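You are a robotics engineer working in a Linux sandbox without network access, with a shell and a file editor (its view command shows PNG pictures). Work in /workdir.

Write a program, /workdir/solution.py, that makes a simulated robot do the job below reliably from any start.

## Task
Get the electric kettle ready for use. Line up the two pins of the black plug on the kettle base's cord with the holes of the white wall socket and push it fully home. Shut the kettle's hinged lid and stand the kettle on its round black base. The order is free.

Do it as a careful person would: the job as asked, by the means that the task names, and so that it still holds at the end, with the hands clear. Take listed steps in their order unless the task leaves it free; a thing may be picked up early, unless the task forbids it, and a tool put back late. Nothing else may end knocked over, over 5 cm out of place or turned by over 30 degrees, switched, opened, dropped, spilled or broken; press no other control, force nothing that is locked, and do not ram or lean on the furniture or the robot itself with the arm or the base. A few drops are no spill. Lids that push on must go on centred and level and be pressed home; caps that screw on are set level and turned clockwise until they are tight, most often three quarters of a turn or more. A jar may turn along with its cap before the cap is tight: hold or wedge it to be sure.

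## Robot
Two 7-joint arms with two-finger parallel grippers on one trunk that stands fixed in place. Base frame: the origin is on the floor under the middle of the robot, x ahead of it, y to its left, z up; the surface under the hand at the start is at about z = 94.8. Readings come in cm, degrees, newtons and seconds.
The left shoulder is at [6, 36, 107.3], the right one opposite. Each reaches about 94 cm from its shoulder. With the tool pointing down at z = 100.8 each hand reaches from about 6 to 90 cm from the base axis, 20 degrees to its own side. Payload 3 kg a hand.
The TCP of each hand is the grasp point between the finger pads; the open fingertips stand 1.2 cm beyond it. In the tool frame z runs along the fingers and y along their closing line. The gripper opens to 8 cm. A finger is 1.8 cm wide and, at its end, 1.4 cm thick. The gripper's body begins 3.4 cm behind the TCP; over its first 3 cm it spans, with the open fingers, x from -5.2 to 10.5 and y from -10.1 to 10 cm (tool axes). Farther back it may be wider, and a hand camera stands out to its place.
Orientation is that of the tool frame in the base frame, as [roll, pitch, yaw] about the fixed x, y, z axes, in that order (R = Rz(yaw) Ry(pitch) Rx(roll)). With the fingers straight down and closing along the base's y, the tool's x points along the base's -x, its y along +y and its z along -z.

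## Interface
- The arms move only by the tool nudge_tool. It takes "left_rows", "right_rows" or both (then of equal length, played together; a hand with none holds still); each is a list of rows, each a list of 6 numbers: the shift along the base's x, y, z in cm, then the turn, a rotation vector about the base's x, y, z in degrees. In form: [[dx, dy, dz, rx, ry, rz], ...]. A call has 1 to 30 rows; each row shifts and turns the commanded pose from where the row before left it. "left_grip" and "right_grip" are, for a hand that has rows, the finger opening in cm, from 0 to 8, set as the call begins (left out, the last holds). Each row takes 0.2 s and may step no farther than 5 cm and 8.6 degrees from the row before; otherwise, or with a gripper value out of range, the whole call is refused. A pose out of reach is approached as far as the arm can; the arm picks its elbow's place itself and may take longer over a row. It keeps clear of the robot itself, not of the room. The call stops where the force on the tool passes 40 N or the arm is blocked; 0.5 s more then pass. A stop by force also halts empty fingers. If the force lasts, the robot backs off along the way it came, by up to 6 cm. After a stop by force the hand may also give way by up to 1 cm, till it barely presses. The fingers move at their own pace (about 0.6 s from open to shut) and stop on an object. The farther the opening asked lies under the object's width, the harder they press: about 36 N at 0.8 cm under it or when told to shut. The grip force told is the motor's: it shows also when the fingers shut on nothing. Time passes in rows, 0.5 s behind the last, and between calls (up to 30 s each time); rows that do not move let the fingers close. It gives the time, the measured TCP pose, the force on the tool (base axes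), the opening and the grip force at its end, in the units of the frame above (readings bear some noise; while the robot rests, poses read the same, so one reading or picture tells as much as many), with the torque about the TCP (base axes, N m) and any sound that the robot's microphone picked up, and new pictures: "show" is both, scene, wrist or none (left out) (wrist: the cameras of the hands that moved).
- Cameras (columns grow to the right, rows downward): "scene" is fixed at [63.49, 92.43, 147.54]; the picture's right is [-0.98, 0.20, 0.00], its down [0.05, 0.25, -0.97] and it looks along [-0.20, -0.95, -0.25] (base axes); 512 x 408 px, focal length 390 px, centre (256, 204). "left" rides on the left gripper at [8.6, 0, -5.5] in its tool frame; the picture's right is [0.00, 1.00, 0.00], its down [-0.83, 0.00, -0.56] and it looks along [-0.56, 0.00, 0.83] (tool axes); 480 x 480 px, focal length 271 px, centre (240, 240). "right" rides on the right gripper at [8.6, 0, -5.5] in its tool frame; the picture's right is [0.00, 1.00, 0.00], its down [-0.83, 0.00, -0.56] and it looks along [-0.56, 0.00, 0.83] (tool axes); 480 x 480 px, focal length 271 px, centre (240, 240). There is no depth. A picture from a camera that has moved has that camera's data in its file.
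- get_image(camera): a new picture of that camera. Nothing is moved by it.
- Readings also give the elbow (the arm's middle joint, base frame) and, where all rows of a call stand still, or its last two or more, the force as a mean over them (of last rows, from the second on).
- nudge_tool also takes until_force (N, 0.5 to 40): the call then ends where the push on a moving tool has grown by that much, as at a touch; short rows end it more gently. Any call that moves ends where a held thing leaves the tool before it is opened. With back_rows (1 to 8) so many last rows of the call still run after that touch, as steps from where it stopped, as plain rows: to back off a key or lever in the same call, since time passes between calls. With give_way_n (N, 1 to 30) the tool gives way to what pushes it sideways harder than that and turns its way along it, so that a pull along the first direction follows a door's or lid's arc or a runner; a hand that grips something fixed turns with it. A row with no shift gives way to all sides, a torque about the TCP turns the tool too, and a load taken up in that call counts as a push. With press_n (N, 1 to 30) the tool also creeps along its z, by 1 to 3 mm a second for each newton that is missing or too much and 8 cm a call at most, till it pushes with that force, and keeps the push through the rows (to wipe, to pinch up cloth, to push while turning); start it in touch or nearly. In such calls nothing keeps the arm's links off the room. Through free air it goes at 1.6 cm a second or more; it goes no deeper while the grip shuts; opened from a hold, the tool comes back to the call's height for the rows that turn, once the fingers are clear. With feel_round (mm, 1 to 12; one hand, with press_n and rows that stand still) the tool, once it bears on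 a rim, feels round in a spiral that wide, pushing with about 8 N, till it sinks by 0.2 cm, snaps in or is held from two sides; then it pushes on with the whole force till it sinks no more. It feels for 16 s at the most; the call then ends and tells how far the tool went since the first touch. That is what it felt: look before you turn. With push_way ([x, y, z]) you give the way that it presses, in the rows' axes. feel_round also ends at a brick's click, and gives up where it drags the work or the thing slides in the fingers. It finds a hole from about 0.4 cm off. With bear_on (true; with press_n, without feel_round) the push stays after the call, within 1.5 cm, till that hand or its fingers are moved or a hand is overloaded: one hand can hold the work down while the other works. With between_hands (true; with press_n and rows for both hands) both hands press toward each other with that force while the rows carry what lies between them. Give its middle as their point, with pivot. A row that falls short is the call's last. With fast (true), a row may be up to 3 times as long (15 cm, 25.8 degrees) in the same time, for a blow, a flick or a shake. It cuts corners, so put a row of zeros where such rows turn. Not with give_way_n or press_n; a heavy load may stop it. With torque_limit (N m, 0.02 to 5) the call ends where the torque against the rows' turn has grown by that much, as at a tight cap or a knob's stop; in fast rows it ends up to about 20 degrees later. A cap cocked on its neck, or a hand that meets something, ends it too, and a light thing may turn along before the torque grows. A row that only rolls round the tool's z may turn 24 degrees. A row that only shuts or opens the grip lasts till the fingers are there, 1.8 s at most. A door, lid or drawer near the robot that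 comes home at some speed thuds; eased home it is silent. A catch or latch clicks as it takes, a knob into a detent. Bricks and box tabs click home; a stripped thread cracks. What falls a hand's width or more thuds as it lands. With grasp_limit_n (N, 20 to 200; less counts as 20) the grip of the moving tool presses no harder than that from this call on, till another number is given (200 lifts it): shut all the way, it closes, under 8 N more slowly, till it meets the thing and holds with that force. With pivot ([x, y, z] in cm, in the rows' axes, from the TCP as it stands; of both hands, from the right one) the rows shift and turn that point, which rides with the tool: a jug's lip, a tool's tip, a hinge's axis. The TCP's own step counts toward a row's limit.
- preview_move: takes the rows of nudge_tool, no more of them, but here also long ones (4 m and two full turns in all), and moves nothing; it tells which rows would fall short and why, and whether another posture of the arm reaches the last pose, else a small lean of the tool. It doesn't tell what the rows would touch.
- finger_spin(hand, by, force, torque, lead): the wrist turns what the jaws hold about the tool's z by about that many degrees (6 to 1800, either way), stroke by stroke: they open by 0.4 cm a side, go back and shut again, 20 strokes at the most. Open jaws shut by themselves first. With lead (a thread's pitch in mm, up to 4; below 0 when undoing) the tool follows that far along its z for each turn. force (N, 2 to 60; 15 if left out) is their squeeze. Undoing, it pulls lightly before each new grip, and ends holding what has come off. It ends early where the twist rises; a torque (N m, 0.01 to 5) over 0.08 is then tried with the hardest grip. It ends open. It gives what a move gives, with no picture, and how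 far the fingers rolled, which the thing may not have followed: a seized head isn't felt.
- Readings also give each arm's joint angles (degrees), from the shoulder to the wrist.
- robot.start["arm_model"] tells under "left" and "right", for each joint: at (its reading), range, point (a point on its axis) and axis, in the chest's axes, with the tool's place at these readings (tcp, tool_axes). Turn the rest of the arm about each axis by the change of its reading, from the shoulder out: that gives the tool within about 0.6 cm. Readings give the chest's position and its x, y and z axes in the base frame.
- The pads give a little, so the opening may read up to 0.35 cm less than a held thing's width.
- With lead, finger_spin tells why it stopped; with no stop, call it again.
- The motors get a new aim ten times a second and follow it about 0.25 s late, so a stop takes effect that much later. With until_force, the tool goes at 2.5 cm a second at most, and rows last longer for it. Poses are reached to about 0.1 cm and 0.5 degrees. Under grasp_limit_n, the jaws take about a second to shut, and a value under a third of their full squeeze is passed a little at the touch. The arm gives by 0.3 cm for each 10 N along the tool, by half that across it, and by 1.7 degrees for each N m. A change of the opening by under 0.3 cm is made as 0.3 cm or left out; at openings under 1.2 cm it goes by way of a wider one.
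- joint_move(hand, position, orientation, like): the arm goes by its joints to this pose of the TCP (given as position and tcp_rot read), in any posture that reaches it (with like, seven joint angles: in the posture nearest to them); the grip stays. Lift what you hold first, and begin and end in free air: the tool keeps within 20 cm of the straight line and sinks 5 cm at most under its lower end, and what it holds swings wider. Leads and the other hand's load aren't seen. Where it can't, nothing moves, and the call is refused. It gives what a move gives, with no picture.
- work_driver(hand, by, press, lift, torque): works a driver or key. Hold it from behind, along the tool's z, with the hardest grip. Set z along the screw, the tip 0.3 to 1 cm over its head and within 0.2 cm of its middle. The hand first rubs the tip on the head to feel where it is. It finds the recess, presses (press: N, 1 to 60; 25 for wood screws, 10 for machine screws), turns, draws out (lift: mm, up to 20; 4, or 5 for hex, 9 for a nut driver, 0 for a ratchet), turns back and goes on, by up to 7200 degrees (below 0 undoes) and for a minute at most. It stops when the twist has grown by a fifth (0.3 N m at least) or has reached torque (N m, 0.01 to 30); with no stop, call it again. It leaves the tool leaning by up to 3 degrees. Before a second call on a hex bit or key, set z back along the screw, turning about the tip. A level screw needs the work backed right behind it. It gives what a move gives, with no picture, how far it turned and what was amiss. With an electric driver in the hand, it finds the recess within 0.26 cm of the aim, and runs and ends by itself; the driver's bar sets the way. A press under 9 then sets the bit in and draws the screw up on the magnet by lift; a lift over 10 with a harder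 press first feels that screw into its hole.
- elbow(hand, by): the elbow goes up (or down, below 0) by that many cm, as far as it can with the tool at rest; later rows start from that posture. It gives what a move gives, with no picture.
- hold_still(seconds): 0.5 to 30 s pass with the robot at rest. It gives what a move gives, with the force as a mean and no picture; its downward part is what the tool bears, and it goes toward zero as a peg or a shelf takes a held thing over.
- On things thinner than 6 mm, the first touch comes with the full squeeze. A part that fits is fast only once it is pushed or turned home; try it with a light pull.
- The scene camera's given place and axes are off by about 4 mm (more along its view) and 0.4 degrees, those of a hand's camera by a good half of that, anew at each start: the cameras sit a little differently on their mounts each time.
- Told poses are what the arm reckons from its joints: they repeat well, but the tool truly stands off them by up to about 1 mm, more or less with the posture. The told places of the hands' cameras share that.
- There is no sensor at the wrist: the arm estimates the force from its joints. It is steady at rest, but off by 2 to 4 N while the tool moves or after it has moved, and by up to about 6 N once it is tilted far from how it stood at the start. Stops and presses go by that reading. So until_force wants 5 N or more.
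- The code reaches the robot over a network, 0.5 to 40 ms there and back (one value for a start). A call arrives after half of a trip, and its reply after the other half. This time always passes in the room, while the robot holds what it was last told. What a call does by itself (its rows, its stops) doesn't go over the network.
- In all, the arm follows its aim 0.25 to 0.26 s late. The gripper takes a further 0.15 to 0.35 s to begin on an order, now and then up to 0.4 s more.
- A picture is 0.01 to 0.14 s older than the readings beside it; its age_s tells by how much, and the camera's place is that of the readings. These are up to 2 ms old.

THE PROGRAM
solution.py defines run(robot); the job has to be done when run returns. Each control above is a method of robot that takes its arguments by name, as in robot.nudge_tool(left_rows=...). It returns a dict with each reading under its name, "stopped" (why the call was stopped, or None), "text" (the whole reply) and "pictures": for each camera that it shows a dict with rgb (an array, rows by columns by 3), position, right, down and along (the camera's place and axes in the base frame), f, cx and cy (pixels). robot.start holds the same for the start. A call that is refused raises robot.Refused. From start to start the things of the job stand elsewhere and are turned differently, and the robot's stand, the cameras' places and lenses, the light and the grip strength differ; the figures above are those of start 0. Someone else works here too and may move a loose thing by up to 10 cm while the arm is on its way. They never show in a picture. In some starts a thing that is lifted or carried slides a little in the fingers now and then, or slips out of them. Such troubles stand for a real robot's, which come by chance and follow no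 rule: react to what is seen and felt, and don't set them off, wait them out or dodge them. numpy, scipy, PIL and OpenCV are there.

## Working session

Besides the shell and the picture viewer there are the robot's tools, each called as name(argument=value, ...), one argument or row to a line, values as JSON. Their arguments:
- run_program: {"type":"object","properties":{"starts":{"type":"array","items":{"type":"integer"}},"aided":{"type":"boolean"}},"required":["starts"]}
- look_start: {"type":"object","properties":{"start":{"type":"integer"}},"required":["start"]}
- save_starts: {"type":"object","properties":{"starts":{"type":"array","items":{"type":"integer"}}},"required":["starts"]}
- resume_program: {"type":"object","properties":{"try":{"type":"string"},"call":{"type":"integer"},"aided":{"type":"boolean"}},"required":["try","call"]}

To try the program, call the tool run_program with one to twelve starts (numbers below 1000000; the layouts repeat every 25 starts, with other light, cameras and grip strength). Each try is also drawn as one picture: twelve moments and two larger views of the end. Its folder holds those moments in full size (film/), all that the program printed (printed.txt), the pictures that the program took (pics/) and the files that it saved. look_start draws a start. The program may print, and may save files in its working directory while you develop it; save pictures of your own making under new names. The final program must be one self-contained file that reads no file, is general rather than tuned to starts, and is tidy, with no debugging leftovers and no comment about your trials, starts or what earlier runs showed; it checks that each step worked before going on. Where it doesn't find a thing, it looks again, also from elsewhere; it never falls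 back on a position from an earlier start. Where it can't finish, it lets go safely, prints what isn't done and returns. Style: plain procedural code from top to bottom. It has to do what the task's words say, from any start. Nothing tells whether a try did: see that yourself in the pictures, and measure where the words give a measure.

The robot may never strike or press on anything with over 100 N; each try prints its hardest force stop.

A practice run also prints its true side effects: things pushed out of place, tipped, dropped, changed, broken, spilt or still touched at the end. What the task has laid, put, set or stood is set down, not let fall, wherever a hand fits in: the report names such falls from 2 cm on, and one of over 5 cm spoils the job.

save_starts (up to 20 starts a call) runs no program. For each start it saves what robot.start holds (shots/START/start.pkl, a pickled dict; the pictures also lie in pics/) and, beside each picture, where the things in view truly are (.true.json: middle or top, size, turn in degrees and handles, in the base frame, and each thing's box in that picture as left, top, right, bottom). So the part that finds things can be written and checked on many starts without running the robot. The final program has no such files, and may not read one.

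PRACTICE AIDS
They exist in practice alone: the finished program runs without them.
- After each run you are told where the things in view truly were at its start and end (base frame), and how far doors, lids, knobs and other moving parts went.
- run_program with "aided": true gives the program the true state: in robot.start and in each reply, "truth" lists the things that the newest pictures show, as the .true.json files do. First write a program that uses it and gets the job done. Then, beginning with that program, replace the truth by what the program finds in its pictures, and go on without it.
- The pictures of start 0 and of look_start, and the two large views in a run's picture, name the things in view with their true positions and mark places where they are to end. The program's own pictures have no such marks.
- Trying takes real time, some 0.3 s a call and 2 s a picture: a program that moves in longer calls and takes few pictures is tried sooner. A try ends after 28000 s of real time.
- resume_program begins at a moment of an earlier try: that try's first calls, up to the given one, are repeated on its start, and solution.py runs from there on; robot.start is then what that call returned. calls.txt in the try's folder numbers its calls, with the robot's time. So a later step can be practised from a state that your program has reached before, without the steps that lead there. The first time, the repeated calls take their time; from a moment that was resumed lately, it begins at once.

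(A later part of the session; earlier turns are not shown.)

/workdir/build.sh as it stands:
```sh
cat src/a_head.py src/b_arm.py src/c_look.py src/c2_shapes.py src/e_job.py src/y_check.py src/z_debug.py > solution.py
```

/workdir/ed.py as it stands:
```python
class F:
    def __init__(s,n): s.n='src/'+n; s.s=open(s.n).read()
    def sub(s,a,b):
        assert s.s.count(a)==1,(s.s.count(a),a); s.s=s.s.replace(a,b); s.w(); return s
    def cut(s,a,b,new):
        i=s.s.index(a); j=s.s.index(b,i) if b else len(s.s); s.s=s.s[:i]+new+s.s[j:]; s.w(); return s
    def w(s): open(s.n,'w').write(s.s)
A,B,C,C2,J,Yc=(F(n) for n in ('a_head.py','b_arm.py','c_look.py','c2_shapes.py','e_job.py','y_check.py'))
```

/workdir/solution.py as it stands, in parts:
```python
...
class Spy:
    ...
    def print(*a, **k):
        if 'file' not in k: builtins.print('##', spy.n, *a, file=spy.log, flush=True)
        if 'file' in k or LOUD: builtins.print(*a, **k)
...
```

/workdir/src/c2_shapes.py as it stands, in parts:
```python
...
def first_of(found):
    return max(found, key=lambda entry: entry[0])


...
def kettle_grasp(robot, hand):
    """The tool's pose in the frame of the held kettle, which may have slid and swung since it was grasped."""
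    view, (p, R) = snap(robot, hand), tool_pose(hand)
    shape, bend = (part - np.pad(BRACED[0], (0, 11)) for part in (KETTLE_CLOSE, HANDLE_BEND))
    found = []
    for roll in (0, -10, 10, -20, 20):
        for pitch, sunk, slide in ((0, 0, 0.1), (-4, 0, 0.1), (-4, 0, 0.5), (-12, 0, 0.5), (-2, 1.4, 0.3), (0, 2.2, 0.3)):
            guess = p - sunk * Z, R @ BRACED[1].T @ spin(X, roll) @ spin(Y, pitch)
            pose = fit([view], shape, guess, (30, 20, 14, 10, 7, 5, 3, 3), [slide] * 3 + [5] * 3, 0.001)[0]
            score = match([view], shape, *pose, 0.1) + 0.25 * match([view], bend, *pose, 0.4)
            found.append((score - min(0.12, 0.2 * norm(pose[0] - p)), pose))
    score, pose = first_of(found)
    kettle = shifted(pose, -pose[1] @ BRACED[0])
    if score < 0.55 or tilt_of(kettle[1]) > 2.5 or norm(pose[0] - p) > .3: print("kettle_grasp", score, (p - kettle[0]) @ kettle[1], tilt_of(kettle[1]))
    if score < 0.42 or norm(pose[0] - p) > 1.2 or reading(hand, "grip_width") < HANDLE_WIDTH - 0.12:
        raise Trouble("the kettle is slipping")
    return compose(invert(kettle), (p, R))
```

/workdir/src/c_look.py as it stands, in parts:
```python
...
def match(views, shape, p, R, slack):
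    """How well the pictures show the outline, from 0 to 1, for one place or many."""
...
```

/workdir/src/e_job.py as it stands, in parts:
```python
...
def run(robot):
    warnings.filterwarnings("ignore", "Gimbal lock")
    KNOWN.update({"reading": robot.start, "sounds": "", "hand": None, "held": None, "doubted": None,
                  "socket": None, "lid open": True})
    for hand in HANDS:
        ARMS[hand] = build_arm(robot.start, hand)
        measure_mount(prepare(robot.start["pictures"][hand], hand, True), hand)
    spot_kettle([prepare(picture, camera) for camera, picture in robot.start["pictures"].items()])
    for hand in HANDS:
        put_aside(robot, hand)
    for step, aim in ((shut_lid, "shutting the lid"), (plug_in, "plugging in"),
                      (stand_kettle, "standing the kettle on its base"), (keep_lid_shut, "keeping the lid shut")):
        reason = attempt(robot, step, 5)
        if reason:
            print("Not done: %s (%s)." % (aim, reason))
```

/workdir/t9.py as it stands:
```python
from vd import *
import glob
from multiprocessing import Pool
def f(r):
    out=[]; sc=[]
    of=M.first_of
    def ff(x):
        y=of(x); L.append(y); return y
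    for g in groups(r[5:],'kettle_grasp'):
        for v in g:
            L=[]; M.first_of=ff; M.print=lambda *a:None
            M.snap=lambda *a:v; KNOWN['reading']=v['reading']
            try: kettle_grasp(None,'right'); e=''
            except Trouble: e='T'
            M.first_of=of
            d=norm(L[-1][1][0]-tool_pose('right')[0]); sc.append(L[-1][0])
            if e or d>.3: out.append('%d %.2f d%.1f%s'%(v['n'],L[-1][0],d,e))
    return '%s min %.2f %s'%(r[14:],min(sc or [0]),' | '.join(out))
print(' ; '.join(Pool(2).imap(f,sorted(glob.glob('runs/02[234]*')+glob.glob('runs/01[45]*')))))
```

```bash
cd /workdir; cat > /tmp/e.py <<'EOF'
from ed import *
C2.sub('''            score = match([view], shape, *pose, 0.1) + 0.25 * match([view], bend, *pose, 0.4)
            found.append((score - min(0.12, 0.2 * norm(pose[0] - p)), pose))
    score, pose = first_of(found)
''','''            found.append((match([view], shape, *pose, 0.1) - min(0.12, 0.2 * norm(pose[0] - p)), pose))
    slid = first_of([(score + match([view], bend, *pose, 0.4) / 4, norm(pose[0] - p)) for score, pose in found])[1]
    score, pose = first_of(found)
''')
C2.sub('norm(pose[0] - p) > 1.2 or','slid > 1.3 or')
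EOF
PYTHONPATH=. python /tmp/e.py; sh build.sh; OMP_NUM_THREADS=1 python t9.py | tr ';' '\n' | grep ' d'; cat > final.py <<'EOF'
import re
s=''.join(open('src/'+n).read() for n in ('a_head.py','b_arm.py','c_look.py','c2_shapes.py','e_job.py'))
s=re.sub(r'print\("FEEL", (rest\(.*\))\["text"\]\[:300\]\)',r'\1',s)
s=''.join(l for l in s.splitlines(True) if 'print(' not in l or 'Not done' in l)
open('solution.py','w').write(s.rstrip()+'\n'); compile(s,'s','exec')
print(len(s.splitlines()),'lines; longest',max(map(len,s.splitlines())))
EOF
python final.py; sh build.sh; ls runs/024_start7; cat runs/024_start7/printed.txt | head
```

```text
 9 min 0.12 335 0.12 d0.0T 
 14 min 0.44 173 0.48 d2.2T | 177 0.44 d0.1T 
 16 min 0.33 140 0.36 d2.2T | 144 0.33 d0.1T 
 18 min 0.37 135 0.48 d0.1T | 144 0.38 d0.1T | 145 0.37 d0.1T 
1240 lines; longest 123
calls.txt
film
film.png
log.txt
pics
printed.txt
shots.pkl
solution.py
```

```bash
cd /workdir && ls && cat build.sh && cat final.py && wc -l src/*
```

```text
a1.py
a2.py
build.sh
cal.py
cal2.py
cal3.py
cal4.py
cal5.py
cal6.py
cal7.py
cal8.py
common.py
dbg.py
ed.py
fake.py
final.py
kin.py
lg.sh
lib.py
mkpl.py
old
pics
pl.sh
plan0.py
rs.sh
runs
shots
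sm.sh
solution.py
src
start0
t1.py
t10.py
t2.py
t3.py
t4.py
t5.py
t6.py
t7.py
t8.py
t9.py
tb.py
tk.py
tp.py
tp2.py
tp3.py
tp4.py
tp5.py
tp6.py
v
vd.py
cat src/a_head.py src/b_arm.py src/c_look.py src/c2_shapes.py src/e_job.py src/y_check.py src/z_debug.py > solution.py
import re
s=''.join(open('src/'+n).read() for n in ('a_head.py','b_arm.py','c_look.py','c2_shapes.py','e_job.py'))
s=re.sub(r'print\("FEEL", (rest\(.*\))\["text"\]\[:300\]\)',r'\1',s)
s=''.join(l for l in s.splitlines(True) if 'print(' not in l or 'Not done' in l)
open('solution.py','w').write(s.rstrip()+'\n'); compile(s,'s','exec')
print(len(s.splitlines()),'lines; longest',max(map(len,s.splitlines())))
  100 src/a_head.py
  286 src/b_arm.py
  298 src/c2_shapes.py
  163 src/c_look.py
  402 src/e_job.py
   14 src/x_init.py
   36 src/y_check.py
   48 src/z_debug.py
 1347 total
```

```bash
cd /workdir && cat src/a_head* src/b_arm*
```

```text
"""Get the electric kettle ready: shut its lid, plug in its base, stand it on the base.

Lengths are in cm, angles in degrees, forces in N; places are in the robot's base frame.
A pose is a pair (position, rotation matrix).
"""
import contextlib
import warnings

import cv2
import numpy as np
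from numpy.linalg import norm
from scipy import ndimage
from scipy.spatial.distance import cdist
from scipy.spatial.transform import Rotation as Rot

X, Y, Z = np.eye(3)
COUNTER = 94.8
HANDS = ("right", "left")

ARMS = {}
KNOWN = {}


class Trouble(Exception):
    """A step has not worked."""


# ---------------------------------------------------------------- geometry

def unit(v):
    v = np.asarray(v, float)
    return v / norm(v, axis=-1, keepdims=True)


def spin(axis, degrees):
    """Rotation matrices about one axis, for one angle or many."""
    return Rot.from_rotvec(np.multiply.outer(degrees, axis), degrees=True).as_matrix()


def apply(R, v):
    return (R @ np.asarray(v)[..., None])[..., 0]


def heading(azimuth, elevation=0.0):
    a, e = np.broadcast_arrays(np.radians(azimuth), np.radians(elevation))
    return np.stack([np.cos(a) * np.cos(e), np.sin(a) * np.cos(e), np.sin(e)], -1)


def azimuth_of(v):
    return np.degrees(np.arctan2(v[1], v[0]))


def wrap(degrees):
    return (degrees + 180) % 360 - 180


def frame(z, x):
    """Axes with this z, and with x as near to the given one as can be."""
    z = unit(z)
    x = unit(x - z * (x @ z))
    return np.stack([x, np.cross(z, x), z], 1)


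def turn_between(R0, R1):
    return Rot.from_matrix(R1 @ R0.T).as_rotvec(degrees=True)


def angle_about(axis, a, b):
    """The turn about axis that takes a toward b."""
    return np.degrees(np.arctan2(np.cross(a, b) @ axis, np.sum(a * b, -1) - (a @ axis) * (b @ axis)))


def compose(a, b):
    return a[0] + a[1] @ b[0], a[1] @ b[1]


def invert(a):
    return -a[1].T @ a[0], a[1].T


def shifted(pose, by):
    return pose[0] + by, pose[1]


def tilt_of(R):
    return np.degrees(np.arccos(min(1, R[2, 2])))


def between(start, end, shift=5.0, turn=15.0):
    """Evenly spaced poses after start, up to and with end."""
    way, twist = end[0] - start[0], turn_between(start[1], end[1])
    count = int(max(norm(way) / shift, norm(twist) / turn)) + 1
    return [(start[0] + k * way, spin(twist, k) @ start[1]) for k in np.arange(1, count + 1) / count]


def through(stations):
    """Closely spaced poses from the first station to the last."""
    return stations[:1] + [pose for a, b in zip(stations, stations[1:]) for pose in between(a, b)]


# ---------------------------------------------------------------- arm model and planning

def build_arm(start, hand):
    """Joint axes in the base frame, and balls (link, centre, radius) that cover the arm."""
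    model = start["arm_model"][hand]
    chest = np.array(start["chest position"])
    point = np.array(model["point"]) + chest
    axis = np.array([unit(a) for a in model["axis"]])
    tcp = np.array(model["tcp"]) + chest
    tool = Rot.from_euler("xyz", start[hand + "_tcp_rot"], degrees=True).as_matrix()
    wrist = point[4]
    fore = axis[4] * np.sign(axis[4] @ (wrist - point[3]))
    balls = [(3, point[0] + k * (point[2] - point[0]), 6.5) for k in (0.4, 0.65, 0.9)]
    balls += [(3, point[3] + k * axis[3], 6.0) for k in (-6, 0, 6)]
    balls += [(4, wrist - k * fore, 6.0) for k in (34, 28, 22)]
    balls += [(5, wrist - k * fore + s * axis[5], r) for k, s, r in
              ((17, 5, 4.5), (12, 8.5, 3.5), (6, 9, 3.5), (0, 8, 5.0), (0, 3.5, 5.2), (0, -1, 5.2))]
    balls += [(6, tcp - k * tool[:, 2], 5.0) for k in (24, 19, 14)]
    balls += [(7, tcp + tool @ [0, k, -6.7], 3.4) for k in (-7.2, -3.6, 0, 3.6, 7.2)]
    balls += [(7, tcp + tool @ [9, 0, -6.5], 2.6), (7, tcp + tool @ [-3.8, 0, -6.5], 2.0)]
    balls += [(7, tcp + tool @ [0, k, -0.5], 1.7) for k in (-4, 0, 4)]
    link, centre, radius = (np.array(v) for v in zip(*balls))
    return dict(point=point, axis=axis, at=np.array(model["at"]), range=np.array(model["range"]),
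                aside=np.array(start[hand + "_joint angles"]), tcp=tcp, tool=tool, link=link, centre=centre, radius=radius)


def forward(arm, q):
    """TCP, tool axes and ball centres for each row of joint angles."""
    q = np.atleast_2d(q)
    R, t = np.tile(np.eye(3), (len(q), 1, 1)), np.zeros((len(q), 3))
    balls = np.zeros((len(q), len(arm["link"]), 3))
    for j in range(7):
        E = spin(arm["axis"][j], q[:, j] - arm["at"][j])
        t = t + apply(R, arm["point"][j] - E @ arm["point"][j])
        R = R @ E
        own = arm["link"] == j + 1
        balls[:, own] = apply(R[:, None], arm["centre"][own]) + t[:, None]
    return R @ arm["tcp"] + t, R @ arm["tool"], balls


def two_turns(first, second, a, b, branch):
    """Angles about two crossed axes with spin(first) spin(second) a = b, and where they exist."""
    rest = np.sum(a * a, -1) - (b @ first) ** 2 - (a @ second) ** 2
    middle = (np.outer(b @ first, first) + np.outer(a @ second, second)
              + np.outer(branch * np.sqrt(np.abs(rest)), np.cross(first, second)))
    return angle_about(first, middle, b), angle_about(second, a, middle), rest >= 0


def postures(arm, p, R):
    """All joint angles within range that give this tool pose, the last joint in fine steps."""
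    point, axis, at = arm["point"], arm["axis"], arm["at"]
    low, high = arm["range"].T
    d7 = np.arange(low[6], high[6], 1.5) - at[6]
    G = R @ arm["tool"].T @ spin(axis[6], -d7)
    flange = p + R @ arm["tool"].T @ (point[6] - arm["tcp"])
    to_shoulder = apply(G.transpose(0, 2, 1), point[0] - flange) + point[6] - point[4]
    upper, fore = point[0] - point[3], point[4] - point[3]
    cos = (upper @ upper + fore @ fore - np.sum(to_shoulder ** 2, 1)) / (2 * norm(upper) * norm(fore))
    bent = angle_about(axis[3], upper, fore)
    d4 = np.sign(bent) * np.degrees(np.arccos(np.clip(cos, -1, 1))) - bent
    seen = spin(axis[3], -d4) @ upper - fore
    found = []
    for wrist_branch in (1, -1):
        d5, d6, real = two_turns(axis[4], axis[5], to_shoulder, seen, wrist_branch)
        A = G @ spin(axis[5], -d6) @ spin(axis[4], -d5) @ spin(axis[3], -d4)
        for shoulder_branch in (1, -1):
            d1, d2, _ = two_turns(axis[0], axis[1], np.tile(axis[2], (len(A), 1)), A @ axis[2], shoulder_branch)
            d3 = angle_about(axis[2], axis[1], spin(axis[1], -d2) @ spin(axis[0], -d1) @ A @ axis[1])
            q = (np.stack([d1, d2, d3, d4, d5, d6, d7], 1) + at - low) % 360 + low
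            found.append(q[real & (np.abs(cos) < 1) & np.all((q > low + 3) & (q < high - 3), 1)])
    return np.concatenate(found)


def joints(hand):
    return np.array(KNOWN["reading"][hand + "_joint angles"])


def other_hand(hand):
    return HANDS[hand == "right"]


def clearance(hand, q, at_kettle=False):
    """Least room between the arm and the counter, the wall, the kettle and the rest of the robot."""
    arm = ARMS[hand]
    balls = forward(arm, q)[2]
    near_tool = arm["link"] >= 6
    gap = balls[..., 2] - COUNTER - np.where(near_tool, 0, 3)
    gap[:, -3:] += 3
    if KNOWN["socket"] is not None:
        gap = np.minimum(gap, KNOWN["socket"][0] + 4 * near_tool - balls[..., 0])
    if not at_kettle:
        for out, radius, height in ((0, 8, 32 if KNOWN["lid open"] else 23), (11, 3, 19.5)):
            top = KNOWN["kettle"][0] + KNOWN["kettle"][1] @ [out, 0, height]
            side, up = norm((balls - top)[..., :2], axis=-1) - radius, balls[..., 2] - top[2]
            gap = np.minimum(gap, np.where((side > 0) & (up > 0), np.hypot(side, up), np.maximum(side, up)))
    other = ARMS[other_hand(hand)]
    others = np.vstack([forward(other, other["aside"])[2][0], other["point"][0]])
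    apart = cdist(balls.reshape(-1, 3), others) - np.append(other["radius"], 12)
    gap = np.minimum(gap, apart.min(1).reshape(gap.shape) - 2)
    own = np.minimum(norm(balls - arm["point"][0], axis=-1) - 10, balls[..., 0])
    gap = np.minimum(gap, own + 50 * (arm["link"] < 5))
    return (gap - arm["radius"]).min(1)


def strain(hand, q, at_kettle=False):
    """How poor each posture is: near to things, to a joint's limit or to full stretch."""
    low, high = ARMS[hand]["range"].T
    gap = clearance(hand, q, at_kettle)
    return (2 * np.maximum(0, 5 - gap) ** 2 + 2000 * np.maximum(0, -gap)
            + 0.1 * np.sum(np.maximum(0, 14 - np.minimum(q - low, high - q)) ** 2, 1)
            + 0.15 * np.maximum(0, 42 - q[:, 3]) ** 2 + 0.01 * np.maximum(0, np.abs(q[:, 2]) - 60) ** 2)


def plan(hand, poses, from_here=False, at_kettle=False):
    """The cost and the postures of the best way through the poses; the cost is infinite if there is none."""
    before, cost, steps = joints(hand)[None], np.zeros(1), []
    for p, R in poses:
        q = postures(ARMS[hand], p, R)
        if not len(q):
            return np.inf, None
        change = cdist(q, before, "sqeuclidean")
        total = cost + (change / 100 + np.maximum(0, change - 50 ** 2) if steps or from_here else change / 2000)
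        steps.append((q, total.argmin(1)))
        before, cost = q, total.min(1) + strain(hand, q, at_kettle)
    best, path = cost.argmin(), []
    for q, came_from in reversed(steps):
        path.append(q[best])
        best = came_from[best]
    return (cost.min(), path[::-1]) if cost.min() < 1200 else (np.inf, None)


def cheapest(options, at_kettle=False):
    """Of options (hand, poses, added cost), the one that an arm follows best: hand, poses, first posture, cost."""
    best = None, None, None, np.inf
    for hand, poses, added in options:
        if added < best[3]:
            cost, path = plan(hand, poses, at_kettle=at_kettle)
            if cost + added < best[3]:
                best = hand, poses, path[0], cost + added
    return best


def free_way(hand, goal):
    """Postures that lead through free air to the goal, by a detour if need be."""
    start = joints(hand)
    low, high = ARMS[hand]["range"].T
    spread = np.linspace(0, 50, 500)[:, None] * np.random.default_rng(0).normal(size=(500, 7))
    vias = np.clip((start + goal) / 2 + spread, low + 8, high - 8)
    k = np.linspace(0, 1, 12)[:, None, None]
    ways = np.concatenate([start + k * (vias - start), vias + k * (goal - vias)])
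    gap = clearance(hand, ways.reshape(-1, 7)).reshape(ways.shape[:2])
    tcp = forward(ARMS[hand], ways.reshape(-1, 7))[0].reshape(*gap.shape, 3)
    gap = np.minimum(gap, tcp[..., 2] - COUNTER - 6)
    wanted = np.minimum(4, np.minimum(gap[0] + 0.2 * norm(tcp - tcp[0], axis=-1),
                                      gap[-1] + 0.2 * norm(tcp - tcp[-1], axis=-1)))
    lack = np.maximum(0, wanted - gap - 0.3).max(0)
    best = np.argmin(norm(vias - start, axis=1) + norm(goal - vias, axis=1) + 100 * lack)
    if gap[:, best].min() < min(1, gap[0, 0], gap[-1, 0]) - 0.7:
        raise Trouble("the %s arm has no free way" % hand)
    way = []
    for a, b in ((start, vias[best]), (vias[best], goal)) if best else ((start, goal),):
        way += list(np.linspace(a, b, int(np.max(np.abs(b - a) / [35, 35, 35, 45, 60, 60, 100])) + 2)[1:])
    return way


# ---------------------------------------------------------------- moving

def note(reply):
    KNOWN["reading"] = reply
    KNOWN["sounds"] += str(reply.get("heard") or "")
    if KNOWN["held"] and reading(KNOWN["hand"], "grip_width") < 1.5:
        thing, KNOWN["held"] = KNOWN["held"], None
        raise Trouble("the %s has slipped out of the fingers" % thing)
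    return reply


def reading(hand, name):
    return np.array(KNOWN["reading"][hand + "_" + name], float)


def tool_pose(hand):
    return reading(hand, "position"), Rot.from_euler("xyz", reading(hand, "tcp_rot"), degrees=True).as_matrix()


def nudge(robot, hand, rows, grip=None, **options):
    options[hand + "_rows"] = np.asarray(rows, float).tolist()
    if grip is not None:
        options[hand + "_grip"] = float(grip)
    return note(robot.nudge_tool(**options))


def rest(robot, hand, rows=2, **options):
    return nudge(robot, hand, np.zeros((rows, 6)), **options)


def glide(robot, hand, p, R=None, step=1.5, **options):
    """Move the tool along a straight line; gives why it was stopped, or None."""
    p0, R0 = tool_pose(hand)
    move = np.append(p - p0, np.zeros(3) if R is None else turn_between(R0, R))
    count = int(max(norm(move[:3]) / step, norm(move[3:]) / 5)) + 1
    for done in range(0, count, 30):
        stopped = nudge(robot, hand, [move / count] * min(30, count - done), **options)["stopped"]
        if stopped:
            return stopped
    return None


def take_posture(robot, hand, q, splits=2):
    """Move by the joints; a move that is refused is tried in halves."""
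    p, R, _ = forward(ARMS[hand], q)
    orientation = Rot.from_matrix(R[0]).as_euler("xyz", degrees=True)
    try:
        note(robot.joint_move(hand=hand, position=p[0].tolist(), orientation=orientation.tolist(), like=q.tolist()))
    except robot.Refused:
        if not splits:
            raise
        for part in ((joints(hand) + q) / 2, q):
            take_posture(robot, hand, part, splits - 1)
    stopped = KNOWN["reading"]["stopped"]
    if stopped and "held thing" not in stopped:
        raise Trouble(stopped)


def travel(robot, hand, goal):
    """Take the arm through free air to a posture, after putting the other one aside."""
    if KNOWN["hand"] == other_hand(hand):
        travel(robot, KNOWN["hand"], ARMS[KNOWN["hand"]]["aside"])
    KNOWN["hand"] = hand
    if np.abs(goal - joints(hand)).max() > 0.1:
        for q in free_way(hand, goal):
            take_posture(robot, hand, q)


def follow(robot, hand, poses, at_kettle=False, count=None):
    """Lead the tool from where it is through the poses, or through the first count of them."""
    path = plan(hand, poses, True, at_kettle)[1]
    if path is None:
        raise Trouble("the %s arm cannot follow the way" % hand)
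    for q in path[:count]:
        take_posture(robot, hand, q)


def put_aside(robot, hand):
    """Hold the hand high up on its own side."""
    shoulder = ARMS[hand]["point"][0]
    outward = heading(35 * np.sign(shoulder[1]))
    ARMS[hand]["aside"] = plan(hand, [(shoulder + 42 * outward + 32 * Z, frame(-Z, -outward))])[1][0]
    travel(robot, hand, ARMS[hand]["aside"])


def reach(robot, hand, pose):
    """Ease the open fingers up to a thing; gives whether they got there."""
    glide(robot, hand, *pose, step=0.5, until_force=9)
    return norm(tool_pose(hand)[0] - pose[0]) < 0.6


def take(robot, hand, thing, widths):
    rest(robot, hand, 1, grip=0)
    if not min(widths) - 0.35 < reading(hand, "grip_width") < max(widths) + 0.35:
        raise Trouble("the %s is not between the fingers" % thing)
    KNOWN["held"] = thing


def release(robot, hand, opening):
    KNOWN["held"] = None
    rest(robot, hand, 1, grip=opening)


def set_down(robot, hand):
    """Lower the held thing till something bears it."""
    height, force = {"kettle": (14, 12), "plug": (1.5, 7)}[KNOWN["held"]]
    glide(robot, hand, np.append(tool_pose(hand)[0][:2], COUNTER + height), step=0.2, until_force=force)


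def back_off(robot):
    """Set down whatever is held, let go of it and lift the hand clear."""
    hand = KNOWN["hand"]
    if KNOWN["held"]:
        with contextlib.suppress(Trouble):
            set_down(robot, hand)
    release(robot, hand, min(8, max(4.8, reading(hand, "grip_width") + 1.2)))
    p, R = tool_pose(hand)
    if p[2] < COUNTER + 30:
        glide(robot, hand, p - 7 * R[:, 2] + 2 * Z, step=0.5, until_force=20)
```

```bash
cd /workdir && cat src/c_look.py src/c2_shapes.py
```

```text
# ---------------------------------------------------------------- pictures

CAMERA_PLACE = np.array([8.6, 0, -5.5])
CAMERA_AXES = frame(np.array([-0.561, 0, 0.828]), Y)
MOUNTS = {}


def project(view, points):
    local = (points - view["at"]) @ view["axes"]
    return (view["centre"] + view["f"] * local[..., :2] / np.maximum(local[..., 2:], 0.1)).astype(np.float32)


def sample(view, points, layer="light"):
    """What the picture shows at these places; NaN where they are out of view or behind the fingers."""
    pixels = project(view, points)
    return ndimage.map_coordinates(view[layer], [pixels[..., 1], pixels[..., 0]], order=1, cval=np.nan)


def prepare(picture, camera, with_fingers=False):
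    axes = np.array([picture["right"], picture["down"], picture["along"]]).T
    view = dict(camera=camera, at=picture["position"] + axes @ MOUNTS.get(camera, 0 * X), axes=axes,
                f=picture["f"], centre=np.array([picture["cx"], picture["cy"]]) - 0.5)
    light = cv2.GaussianBlur(np.asarray(picture["rgb"], np.float32), (0, 0), 0.7).max(2)
    if camera in HANDS and not with_fingers:
        half = reading(camera, "grip_width") / 2
        for side in (1, -1):
            finger = np.array([(x * width, side * (half + y), z) for x in (1, -1) for width, y, z in
                               ((0.95, 0, 1.3), (0.95, 1.5, 1.3), (0.95, 0, -1.2), (1.6, 1.0, -4), (1.6, 3.2, -4))])
            outline = project(dict(view, at=CAMERA_PLACE, axes=CAMERA_AXES), finger)
            cv2.fillConvexPoly(light, cv2.convexHull(outline.astype(np.int32)), np.nan)
    if camera in HANDS:
        light[int(picture["cy"] + 0.79 * picture["f"]):] = np.nan
    return dict(view, light=light)


def snap(robot, hand):
    """A picture from the hand's camera, once the arm has come to rest."""
    return prepare(rest(robot, hand, show="wrist")["pictures"][hand], hand, KNOWN["held"] is not None)


def look(robot, hand, target, distance, directions, count=9):
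    """Pictures of the target from the first directions (azimuth, elevation) that the hand can reach."""
    views = []
    for azimuth, elevation in directions:
        back = heading(azimuth, elevation)
        rolls = spin(back, np.arange(0, 360, 30)) @ frame(-back, heading(azimuth + 90)) @ CAMERA_AXES.T
        poses = [(target + distance * back - R @ CAMERA_PLACE, R) for R in rolls]
        posture, cost = cheapest([(hand, [pose], 0) for pose in poses if pose[0][2] > COUNTER + 9])[2:]
        if len(views) < count and cost < 70 and clearance(hand, posture)[0] > 3:
            travel(robot, hand, posture)
            views.append(snap(robot, hand))
    return views


# ---------------------------------------------------------------- shapes and their outlines
# A shape is an array of short pieces of rounded edges. Each has a place, a direction, the normals of the
# two faces that meet there (zero for a free tube), a radius, and a shade: 1 if it is darker than what lies
# behind it, -1 if lighter, 0 if it may be either.

def pieces(place, along, radius, shade=1, faces=(0 * X, 0 * X)):
    vectors = np.hstack(np.broadcast_arrays(place, along, *faces))
    return np.column_stack([vectors, np.broadcast_to(radius, len(vectors)), np.full(len(vectors), shade)])


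def tube(start, end, radius, count, shade=1):
    place, along = np.linspace(start, end, count), unit(np.subtract(end, start))
    return np.vstack([pieces(place, side * along, radius, shade) for side in (1, -1)])


def rim(centre, axis, radius, count, shade=1, rounding=0.0):
    """The edge of a round face that looks along the axis."""
    out = spin(axis, np.arange(count) * 360 / count) @ unit(np.cross(axis, Y))
    return pieces(centre + (radius - rounding) * out - rounding * axis, np.cross(axis, out), rounding, shade, (out, axis))


def puck(radius, low, high, count):
    return np.vstack([rim(high * Z, Z, radius, count), rim(low * Z, -Z, radius, count)])


def box(half, rounding, count, shade=1):
    half, edges = np.diag(half - rounding), []
    for i in range(3):
        for a in (half[i - 1], -half[i - 1]):
            for b in (half[i - 2], -half[i - 2]):
                k = np.concatenate([[-1, -1], np.linspace(-1, 1, count), [1, 1]])[:, None]
                out = unit(unit(a) + np.outer([-1.7, -0.6] + [0] * count + [0.6, 1.7], unit(half[i])))
                edges.append(pieces(a + b + k * half[i], np.cross(out, unit(b)), rounding, shade, (out, unit(b))))
    return np.vstack(edges)


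def outline(view, shape, p, R):
    """Points of the outline in this view, the ways across it from dark to light, and which are part of it."""
    place = np.asarray(p)[..., None, :] + shape[:, :3] @ R.T
    across = np.cross(shape[:, 3:6] @ R.T, place - view["at"])
    nearness = np.minimum(0.7, shape[:, 12:13] / norm(across, axis=-1, keepdims=True))
    across, radius = unit(across), shape[:, 12:13] / np.sqrt(1 - nearness ** 2)
    first, second = (np.sum(across * (shape[:, i:i + 3] @ R.T), -1) for i in (6, 9))
    across *= np.where(first + second < 0, -1, 1)[..., None]
    return place + radius * across, np.where(shape[:, 13:] < 0, -across, across), first * second >= 0


def match(views, shape, p, R, slack):
    """How well the pictures show the outline, from 0 to 1, for one place or many."""
    total, count = 0.0, 0.0
    for view in views:
        point, across, shown = outline(view, shape, p, R)
        dark, light = (sample(view, point + k * across) for k in (-slack, slack))
        contrast = np.tanh(3 * np.log((light + 8) / (dark + 8)))
        contrast = np.where(shape[:, 13], contrast, np.abs(contrast))
        total += np.nansum(shown * np.maximum(contrast, -0.3), -1) / shown.sum(-1)
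        count += np.sum(shown * np.where(np.isnan(contrast), 0.4, 1), -1) / shown.sum(-1)
    return total / count


def fit(views, shape, pose, reaches, give, loose=0.1):
    """Draw the outline to the edges within ever smaller reaches (pixels); gives the pose and the mended views.

    give tells how far the pose may well shift and turn, loose how far a camera may sit off its told place.
    """
    p, R = pose
    cameras = sorted({view["camera"] for view in views})
    give = np.concatenate([give[:3], np.radians(give[3:])] + [[0.7 if c == "scene" else loose] * 3 for c in cameras])
    moved = np.zeros(len(give))
    for reach in reaches:
        steps, half = np.linspace(-reach, reach, 21), max(0.8, reach / 12)
        rows, gaps, weights = [], [], []
        for view in views:
            own = slice(6 + 3 * cameras.index(view["camera"]), 9 + 3 * cameras.index(view["camera"]))
            view = dict(view, at=view["at"] + view["axes"] @ moved[own])
            point, across, shown = outline(view, shape, p, R)
            point, across = point[shown], across[shown]
            pixel = norm(point - view["at"], axis=1, keepdims=True) / view["f"]
            dark, light = (sample(view, point + (steps + k)[:, None, None] * pixel * across) for k in (-half, half))
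            edge = np.nan_to_num((light - dark) / np.sqrt(light + dark + 16))
            edge = np.where(shape[shown, 13], np.maximum(edge, 0), np.abs(edge))
            liking = (np.sqrt(edge) * np.exp(-(steps / reach) ** 2)[:, None]).argmax(0)
            near = edge ** 3 * (np.abs(steps[:, None] - steps[liking]) <= 1.9 * half) + 1e-9
            row = np.zeros((len(point), len(give)))
            row[:, :3], row[:, 3:6], row[:, own] = across, np.cross(point - p, across), -across @ view["axes"]
            rows.append(row / pixel)
            gaps.append(steps @ near / near.sum(0))
            weights.append(np.tanh(2 * edge[liking, np.arange(len(point))]) ** 2)
        rows, gaps, weights = (np.concatenate(part) for part in (rows, gaps, weights))
        step = np.zeros(len(give))
        for _ in range(4):
            trust = weights / (0.3 + (0.25 * reach) ** 2 + (gaps - rows @ step) ** 2)
            step = np.linalg.solve(rows.T * trust @ rows + np.diag(give ** -2), rows.T * trust @ gaps - moved / give ** 2)
        moved += step
        p, R = p + step[:3], Rot.from_rotvec(step[3:6]).as_matrix() @ R
    seen = [dict(view, at=view["at"] + view["axes"] @ moved[6:].reshape(-1, 3)[cameras.index(view["camera"])])
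            for view in views]
    return (p, R), seen


def best_places(views, shape, centre, span, step, count, R=np.eye(3)):
    """The places on a level grid round the centre where a shape matches best."""
    x, y = np.meshgrid(np.arange(-span[0], span[0], step), np.arange(-span[1], span[1], step))
    grid = centre + np.stack([x, y, 0 * x], -1)
    score = match(views, shape, grid, R, 0.8 * step)
    peaks = score == ndimage.maximum_filter(score, 5)
    return grid[peaks][np.argsort(-score[peaks])[:count]]


KETTLE_BODY = np.vstack([rim(19.6 * Z, -Z, 5.85, 28), rim(19.6 * Z, Z, 5.85, 14), rim(1.2 * Z, -Z, 7.62, 28, -1),
                         tube(3 * Z, 17 * Z, np.linspace(7.44, 6.1, 7), 7, 0)])
KETTLE_HANDLE = np.vstack([tube([7.5, 0, 17.9], [10.3, 0, 17.9], 1.15, 4), tube([12.3, 0, 15], [12.7, 0, 7], 1.05, 7),
                           tube([10.3, 0, 4.3], [8.6, 0, 3.7], 1.1, 2)])
KETTLE = np.vstack([KETTLE_BODY, KETTLE_HANDLE])
HANDLE_BEND = pieces(np.array([10.3, 0, 17.7]), spin(heading(180, 18), np.linspace(-60, 60, 14)) @ Y, 1.17)
KETTLE_CLOSE = np.vstack([tube([12.29, 0, 14.5], [12.71, 0, 7.5], 1.06, 14), rim(1.5 * Z, -Z, 7.69, 60, -1),
                          tube(2 * Z, 17 * Z, np.linspace(7.67, 6.19, 14), 14, 0)])
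HANDLE_WIDTH = 2.4
LEVER_AZIMUTH = -62
BRACED = np.array([8.05, 0, 17.05]), frame(-X - Z, X - Z)
PINCHED = np.array([9.0, 0, 18.0]), frame(-Z, X)
OPEN_LID = np.vstack([rim(np.array([5.3, 0, 25.9]), side * heading(0, 8), 5.85, 24) for side in (1, -1)])
BASE = np.vstack([puck(8.92, -1.7, 0.5, 48)] + [rim(-0.1 * Z, side * Z, 7.9, 36, 0) for side in (1, -1)])
HOLES = np.vstack([rim(y * Y, side * X, 0.28, 10) for y in (-0.95, 0.95) for side in (1, -1)])
PLUG_LUMP = puck(2.0, -1.1, 1.1, 16)
PLUG_HALF = np.array([1.76, 1.96, 1.15])
PLUG_WIDTH = 2 * PLUG_HALF[0]
PLUG_BODY = box(PLUG_HALF, 0.48, 6)
PLUG_EDGES = box(PLUG_HALF, 0.48, 9, 0)
PLUG_STUB = tube([0, -2.3, 0.1], [0, -3.2, 0.1], 0.55, 5)
PLUG_PINS = np.vstack([tube([x, 0, -1.5], [x, 0, -2.9], 0.22, 9, 0) for x in (-0.95, 0.95)])
PIN_TIPS = np.vstack([rim(np.array([x, 0, -3.1]), -Z, 0.22, 10, 0, 0.22) for x in (-0.95, 0.95)])
PLUG = np.vstack([PLUG_BODY, PLUG_STUB])
SEATED = frame(-X, -Y)


# ---------------------------------------------------------------- finding things

def first_of(found):
    return max(found, key=lambda entry: entry[0])


def measure_mount(view, hand):
    """How far the hand's camera sits off its told place, by where the dark pads meet the white fingers."""
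    half = reading(hand, "grip_width") / 2
    seams = []
    for side in (1, -1):
        corner = np.array([0.88, side * (half + 0.92), -0.445])
        seams += [pieces(corner + np.linspace(0.2 * way, 1.5 * way, 10), sense * side * way, 0)
                  for way, sense in ((Z, -1), (-X, 1))]
    seams = np.vstack(seams)
    seen = fit([view], seams, tool_pose(hand), (20, 14, 9, 6, 4, 2), [0.001] * 6, 0.3)[1]
    if match(seen, seams, *tool_pose(hand), 0.08) > 0.5:
        MOUNTS[hand] = (seen[0]["at"] - view["at"]) @ view["axes"]


def kettle_in(views, centre, span):
    """How well the kettle matches at its likeliest pose near the centre, that pose, and the mended views."""
    found, turns = [], spin(Z, np.arange(0, 360, 4))
    for p in best_places(views, KETTLE_BODY, centre, span, 1.0, 4):
        (p, upright), seen = fit(views, KETTLE_BODY, (p, np.eye(3)), (10, 6, 3), [3, 3, 0.5, 2, 2, 0.01])
        R = upright @ turns[np.argmax([match(seen, KETTLE_HANDLE, p, upright @ R, 0.6) for R in turns])]
        pose, seen = fit(views, KETTLE, (p, R), (4, 3, 2, 2), [3, 3, 0.3, 1, 1, 20])
        found.append((match(seen, KETTLE, *pose, 0.35), pose, seen))
    return first_of(found)


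def base_in(views, centre, span):
    """How well the base matches at its likeliest place, on the counter or on something flat, and that place."""
    starts = [p for up in (1.7, 3.5) for p in best_places(views, BASE, np.append(centre[:2], COUNTER + up), span, 0.7, 4)]
    found = []
    for _ in range(2):
        for p in starts:
            pose, seen = fit(views, BASE, (p, np.eye(3)), (6, 4, 3, 2), [3, 3, 1, 1, 1, 0.01])
            found.append((match(seen, BASE, *pose, 0.3), pose[0]))
        starts = first_of(found)[1] + 0.6 * (np.argwhere(np.ones((3, 3, 3))) - 1)
    return first_of(found)


def socket_in(views):
    """The likeliest place of two small dark holes side by side in a bright face."""
    grid = np.moveaxis(np.mgrid[82:108:0.4, -55:15:0.19, COUNTER + 3:COUNTER + 20:0.25], 0, -1)
    ring = cv2.circle(np.zeros((11, 11), np.uint8), (5, 5), 5, 1)
    score = 0
    for view in views:
        light = np.nan_to_num(view["light"]) + 1
        low, high = cv2.erode(light, ring), cv2.dilate(light, ring)
        spots = cv2.dilate(np.clip(2 * low - high - light, 0, 50), np.ones((4, 4)))
        spot = np.nan_to_num(sample(dict(view, light=spots), grid))
        score = score + np.sqrt(np.minimum(spot[:, 10:], spot[:, :-10]))
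    p = grid[np.unravel_index(score.argmax(), score.shape)] + 0.95 * Y
    pose, seen = fit(views, HOLES, (p, np.eye(3)), (4, 3, 2), [1, 1, 1, 0.01, 0.01, 0.01])
    return match(seen, HOLES, *pose, 0.25), pose[0]


def unhidden(view, part, p, R):
    """The pieces of a part of the plug that its body does not hide."""
    rays = part[:, :3] + np.linspace(0.3, 5, 16)[:, None, None] * unit((view["at"] - p) @ R - part[:, :3])
    return part[~np.all(np.abs(rays) < PLUG_HALF, -1).any(0)]


def resting_height(R):
    """How high the middle of the plug's body is over the surface that it rests on."""
    return max(np.abs(R[2]) @ PLUG_HALF, 3.1 * R[2, 2] + 0.95 * abs(R[2, 0]))


def plug_likeness(views, p, R):
    """How well the body, the cord's stub and the pins show, and how well the plug could rest like that."""
    score = (match(views, PLUG_BODY, p, R, 0.15) + match(views, PLUG_EDGES, p, R, 0.1)) / 2 + 0.1 * R[2, 2]
    for view in views:
        for part, chance in ((PLUG_STUB, 0.2), (PLUG_PINS, 0.35)):
            shown = unhidden(view, part, p, R)
            if len(shown):
                score += (match([view], shown, p, R, 0.13) - chance) * len(shown) / len(part) / len(views) / 2
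    afloat = p[2] - resting_height(R) - COUNTER
    return score - np.clip(abs(afloat) / 2 - 0.05, 0, 0.2) - max(0, -afloat - 0.5)


def plug_in_views(views, centre, span):
    """Fit the plug's body from many first guesses; then see on which faces its cord and its pins are."""
    bodies = []
    for yaw in range(0, 180, 20):
        for R in spin(Z, yaw) @ np.concatenate([spin(X, [0, 25, -25, 50, -50]), spin(Y, [30, -30, 60, -60])]):
            for p in best_places(views, PLUG_BODY, np.append(centre[:2], COUNTER + 2.8), span, 0.5, 2, R):
                pose, seen = fit(views, PLUG_BODY, (p, R), (7, 5, 4, 3, 2), [2, 2, 2, 30, 30, 30])
                bodies.append((match(seen, PLUG_BODY, *pose, 0.15) + match(seen, PLUG_EDGES, *pose, 0.1), pose))
    found = []
    while bodies and len(found) < 40:
        p, R = first_of(bodies)[1]
        bodies = [(score, pose) for score, pose in bodies if abs(pose[1][:, 2] @ R[:, 2]) < 0.93 or norm(pose[0] - p) > 1]
        for turned in R @ np.concatenate([spin(Z, np.arange(0, 360, 90)) @ spin(X, flip) for flip in (0, 180)]):
            pose, seen = fit(views, PLUG, (p, turned), (4, 3, 2), [1, 1, 1, 10, 10, 10])
            found.append((plug_likeness(seen, *pose), pose))
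    print("plug total", np.sort([f[0] for f in found])[:-3:-1], "up", first_of(found)[1][1][2])
    return first_of(found)


def spot_kettle(views):
    KNOWN["kettle"] = kettle_in(views, np.array([55, 0, COUNTER]), (40, 50))[1]


def note_kettle(pose, views):
    """Keep the kettle's pose, squared up with the counter if it stands there, and whether its lid is open."""
    p, R = pose
    if abs(p[2] - COUNTER) < 0.6 and tilt_of(R) < 2:
        p, R = np.append((p + 12 * R[:, 2])[:2], COUNTER), spin(Z, azimuth_of(R[:, 0]))
    KNOWN["kettle"], KNOWN["lid open"] = (p, R), match(views, OPEN_LID, *pose, 0.4) > 0.3


def find_kettle(robot):
    """Look at the kettle from several sides."""
    for turn in (0, 20, -20):
        at, views = KNOWN["kettle"][0], []
        hands = (KNOWN["hand"], other_hand(KNOWN["hand"])) if at[0] < 55 else ("right",)
        for hand in hands:
            side = np.sign(ARMS[hand]["point"][0][1])
            directions = [(side * azimuth + turn, 50) for azimuth in (95, 30, 150, 120, 180, 215)]
            views += look(robot, hand, at + 14 * Z, 38, directions, 4 // len(hands))
        if len(views) > 1:
            score, pose, seen = kettle_in(views, at, (18, 18))
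            if score > 0.45 and min(match([view], KETTLE, *pose, 0.35) for view in seen) > 0.25:
                return note_kettle(pose, seen)
        views = views[-1:] + look(robot, "right", np.array([50, -5, COUNTER + 10]), 50, [(200, 75), (260, 65)])
        spot_kettle(views + [prepare(rest(robot, "right", show="scene")["pictures"]["scene"], "scene")])
    raise Trouble("the kettle is not to be seen")


def survey(robot):
    """Search the back of the counter for the socket and the base."""
    for y in (-16, -34, 2):
        middle = np.array([82, y, COUNTER + 3])
        views = look(robot, "right", middle, 40, [(160, 42), (185, 55), (215, 42), (190, 82)])
        if len(views) > 1:
            (holes, socket), (disc, base) = socket_in(views), base_in(views, middle, (22, 32))
            if holes > 0.5 and disc > 0.42:
                KNOWN["socket"], KNOWN["base"] = socket, base
                return
    raise Trouble("the socket and the base are not to be seen")


def find_base(robot):
    for distance in (27, 38, 45):
        views = look(robot, "right", KNOWN["base"], distance, [(165, 45), (225, 50), (195, 75), (140, 55)], 3)
        if len(views) > 1:
            score, base = base_in(views, KNOWN["base"], (distance - 14, distance - 14))
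            if score > 0.42:
                KNOWN["base"] = base
                return
    raise Trouble("the base is not to be seen")


def spot_plug(views, tried):
    """Places of black lumps within the cord's reach of the base, the likeliest first."""
    places = best_places(views, PLUG_LUMP, np.append(KNOWN["base"][:2], COUNTER + 2.7), (32, 32), 0.6, 80)
    core = places[:, None] + 0.9 * np.vstack([np.eye(3), -np.eye(3)])
    shade = np.array([sample(view, core).mean(1) / np.nanpercentile(view["light"], 5) for view in views])
    black = (np.sum(shade < 2.2, 0) > 1) & (np.sum(shade > 2.2, 0) < len(views) / 5)
    away = norm(places - KNOWN["base"], axis=1)
    return [p for p in places[black & (away > 9) & (away < 32)] if all(norm(p - place) > 4 for place in tried)]


def find_plug(robot):
    """Look closely at one likely place after another."""
    rest(robot, "right", 1, grip=8)
    middle = np.array([KNOWN["socket"][0] - 20, KNOWN["socket"][1], COUNTER + 2])
    views = look(robot, "right", middle, 36, [(130, 55), (185, 50), (240, 55), (190, 85)])
    tried, found = [], [(0, None)]
    while views and len(tried) < 5 and first_of(found)[0] < 0.65:
        places = spot_plug(views, tried)
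        if not places:
            break
        close = look(robot, "right", places[0], 19, [(190, 88), (130, 50), (185, 42), (245, 50), (160, 65), (215, 65)], 4)
        if len(close) > 1:
            found.append(plug_in_views(close, places[0], (4.5, 4.5)))
        tried.append(places[0])
        views += close
    if first_of(found)[0] < 0.57:
        raise Trouble("the plug is not to be seen")
    return first_of(found)[1]


def plug_gap(robot):
    """How far the plug stands out of the socket; infinite if it is not in it."""
    home = KNOWN["socket"] - 1.25 * X
    views = look(robot, "right", home, 20, [(180, 35), (215, 25), (150, 25), (200, 45), (165, 45), (195, 20)], 3)
    if len(views) < 2:
        raise Trouble("the socket is not to be seen")
    pose, seen = fit(views, PLUG, (home - 0.4 * X, SEATED), (14, 10, 6, 4, 3, 2), [1, 0.3, 0.3, 3, 3, 3])
    print("plug_gap", match(seen, PLUG, *pose, 0.15), home - pose[0], turn_between(SEATED, pose[1]))
    if match(seen, PLUG, *pose, 0.15) < 0.5 or norm((pose[0] - home)[1:]) > 0.8:
        return np.inf
    return home[0] - pose[0][0]


def refit(view, shape, pose, slack):
    """A thing's pose from one close view, given about where it is, and how well it matches."""
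    pixels = view["f"] / norm(pose[0] + pose[1] @ shape[:, :3].mean(0) - view["at"])
    reaches = np.geomspace(5 * slack * pixels, 2, 7)
    pose = fit([view], shape, pose, reaches, [0.3, 0.3, 0.3, 4, 4, 4], 0.001)[0]
    return match([view], shape, *pose, slack), pose


def confirm(thing, place, seen):
    """Have a thing sought anew if it is not seen at its place, unless that very place has now been found twice."""
    again = KNOWN["doubted"] is not None and norm(place - KNOWN["doubted"]) < 0.6
    KNOWN["doubted"] = None
    if not seen and not again:
        KNOWN["doubted"] = place
        raise Trouble("the %s has been moved" % thing)


def check_kettle(robot, hand):
    score, (p, R) = refit(snap(robot, hand), KETTLE, KNOWN["kettle"], 0.3)
    confirm("kettle", on_kettle(8, 15), score > 0.3 and norm(p + 15 * R[:, 2] - on_kettle(0, 15)) < 1.6)


def check_plug(robot, hand, plug):
    score, (p, _) = refit(snap(robot, hand), PLUG_EDGES, plug, 0.1)
    confirm("plug", plug[0], score > 0.35 and norm(p - plug[0]) < 0.9)


def held_plug_in(view, plug, R):
    """The plug between the pads of a tool with the axes R, where it may have slid, pitched or turned flat."""
    found = []
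    flat = spin(plug[1][:, 1], angle_about(plug[1][:, 1], plug[1][:, 0], R[:, 1])) @ plug[1]
    askew = reading(view["camera"], "grip_width") > PLUG_WIDTH + 0.2
    give = [0.5, 0.3, 0.5, 2, 6, 5] if askew else [0.5, 0.2, 0.5, 0.3, 6, 0.3]
    for off in np.random.default_rng(0).normal(size=(300, 5)) * np.linspace(0.2, 2.4, 300)[:, None]:
        rolled = plug[1] @ spin(Y, 6 * off[4]) if askew else flat
        guess = plug[0] + R @ (off[:3] * [0.25, 0.06, 0.25]), spin(R[:, 1], 9 * off[3]) @ rolled
        shape = np.vstack([PLUG_EDGES, unhidden(view, PLUG_PINS, *guess), unhidden(view, PIN_TIPS, *guess)])
        pose = fit([view], shape, guess, (8, 6, 4, 3, 2, 2), give, 0.001)[0]
        odd = (norm(pose[0] - plug[0]) / 6) ** 2 + (norm(turn_between(rolled, pose[1])) / 120) ** 2
        found.append((match([view], shape, *pose, 0.035) - odd, pose))
    return first_of(found)


def plug_before_socket(robot, hand, held, socket):
    """The plug's pose in the tool's frame, and the socket's place from the same picture if its holes show."""
    view, tool = snap(robot, hand), tool_pose(hand)
    holes = fit([view], HOLES, (socket, np.eye(3)), (14, 10, 6, 4, 2, 2), [0.3, 1, 1, 0.01, 0.01, 0.01], 0.001)[0]
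    score, plug = held_plug_in(view, compose(tool, held), tool[1])
    if score < .6 or match([view], HOLES, *holes, 0.15) < .9: print("plug_before_socket", score, match([view], HOLES, *holes, 0.15), holes[0] - KNOWN["socket"])
    if score < 0.25:
        raise Trouble("the plug is not to be made out between the fingers")
    return compose(invert(tool), plug), holes[0] if match([view], HOLES, *holes, 0.15) > 0.75 else socket


def kettle_grasp(robot, hand):
    """The tool's pose in the frame of the held kettle, which may have slid and swung since it was grasped."""
    view, (p, R) = snap(robot, hand), tool_pose(hand)
    shape, bend = (part - np.pad(BRACED[0], (0, 11)) for part in (KETTLE_CLOSE, HANDLE_BEND))
    found = []
    for roll in (0, -10, 10, -20, 20):
        for pitch, sunk, slide in ((0, 0, 0.1), (-4, 0, 0.1), (-4, 0, 0.5), (-12, 0, 0.5), (-2, 1.4, 0.3), (0, 2.2, 0.3)):
            guess = p - sunk * Z, R @ BRACED[1].T @ spin(X, roll) @ spin(Y, pitch)
            pose = fit([view], shape, guess, (30, 20, 14, 10, 7, 5, 3, 3), [slide] * 3 + [5] * 3, 0.001)[0]
            found.append((match([view], shape, *pose, 0.1) - min(0.12, 0.2 * norm(pose[0] - p)), pose))
    slid = first_of([(score + match([view], bend, *pose, 0.4) / 4, norm(pose[0] - p)) for score, pose in found])[1]
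    score, pose = first_of(found)
    kettle = shifted(pose, -pose[1] @ BRACED[0])
    if score < 0.55 or tilt_of(kettle[1]) > 2.5 or norm(pose[0] - p) > .3: print("kettle_grasp", score, (p - kettle[0]) @ kettle[1], tilt_of(kettle[1]))
    if score < 0.42 or slid > 1.3 or reading(hand, "grip_width") < HANDLE_WIDTH - 0.12:
        raise Trouble("the kettle is slipping")
    return compose(invert(kettle), (p, R))
```

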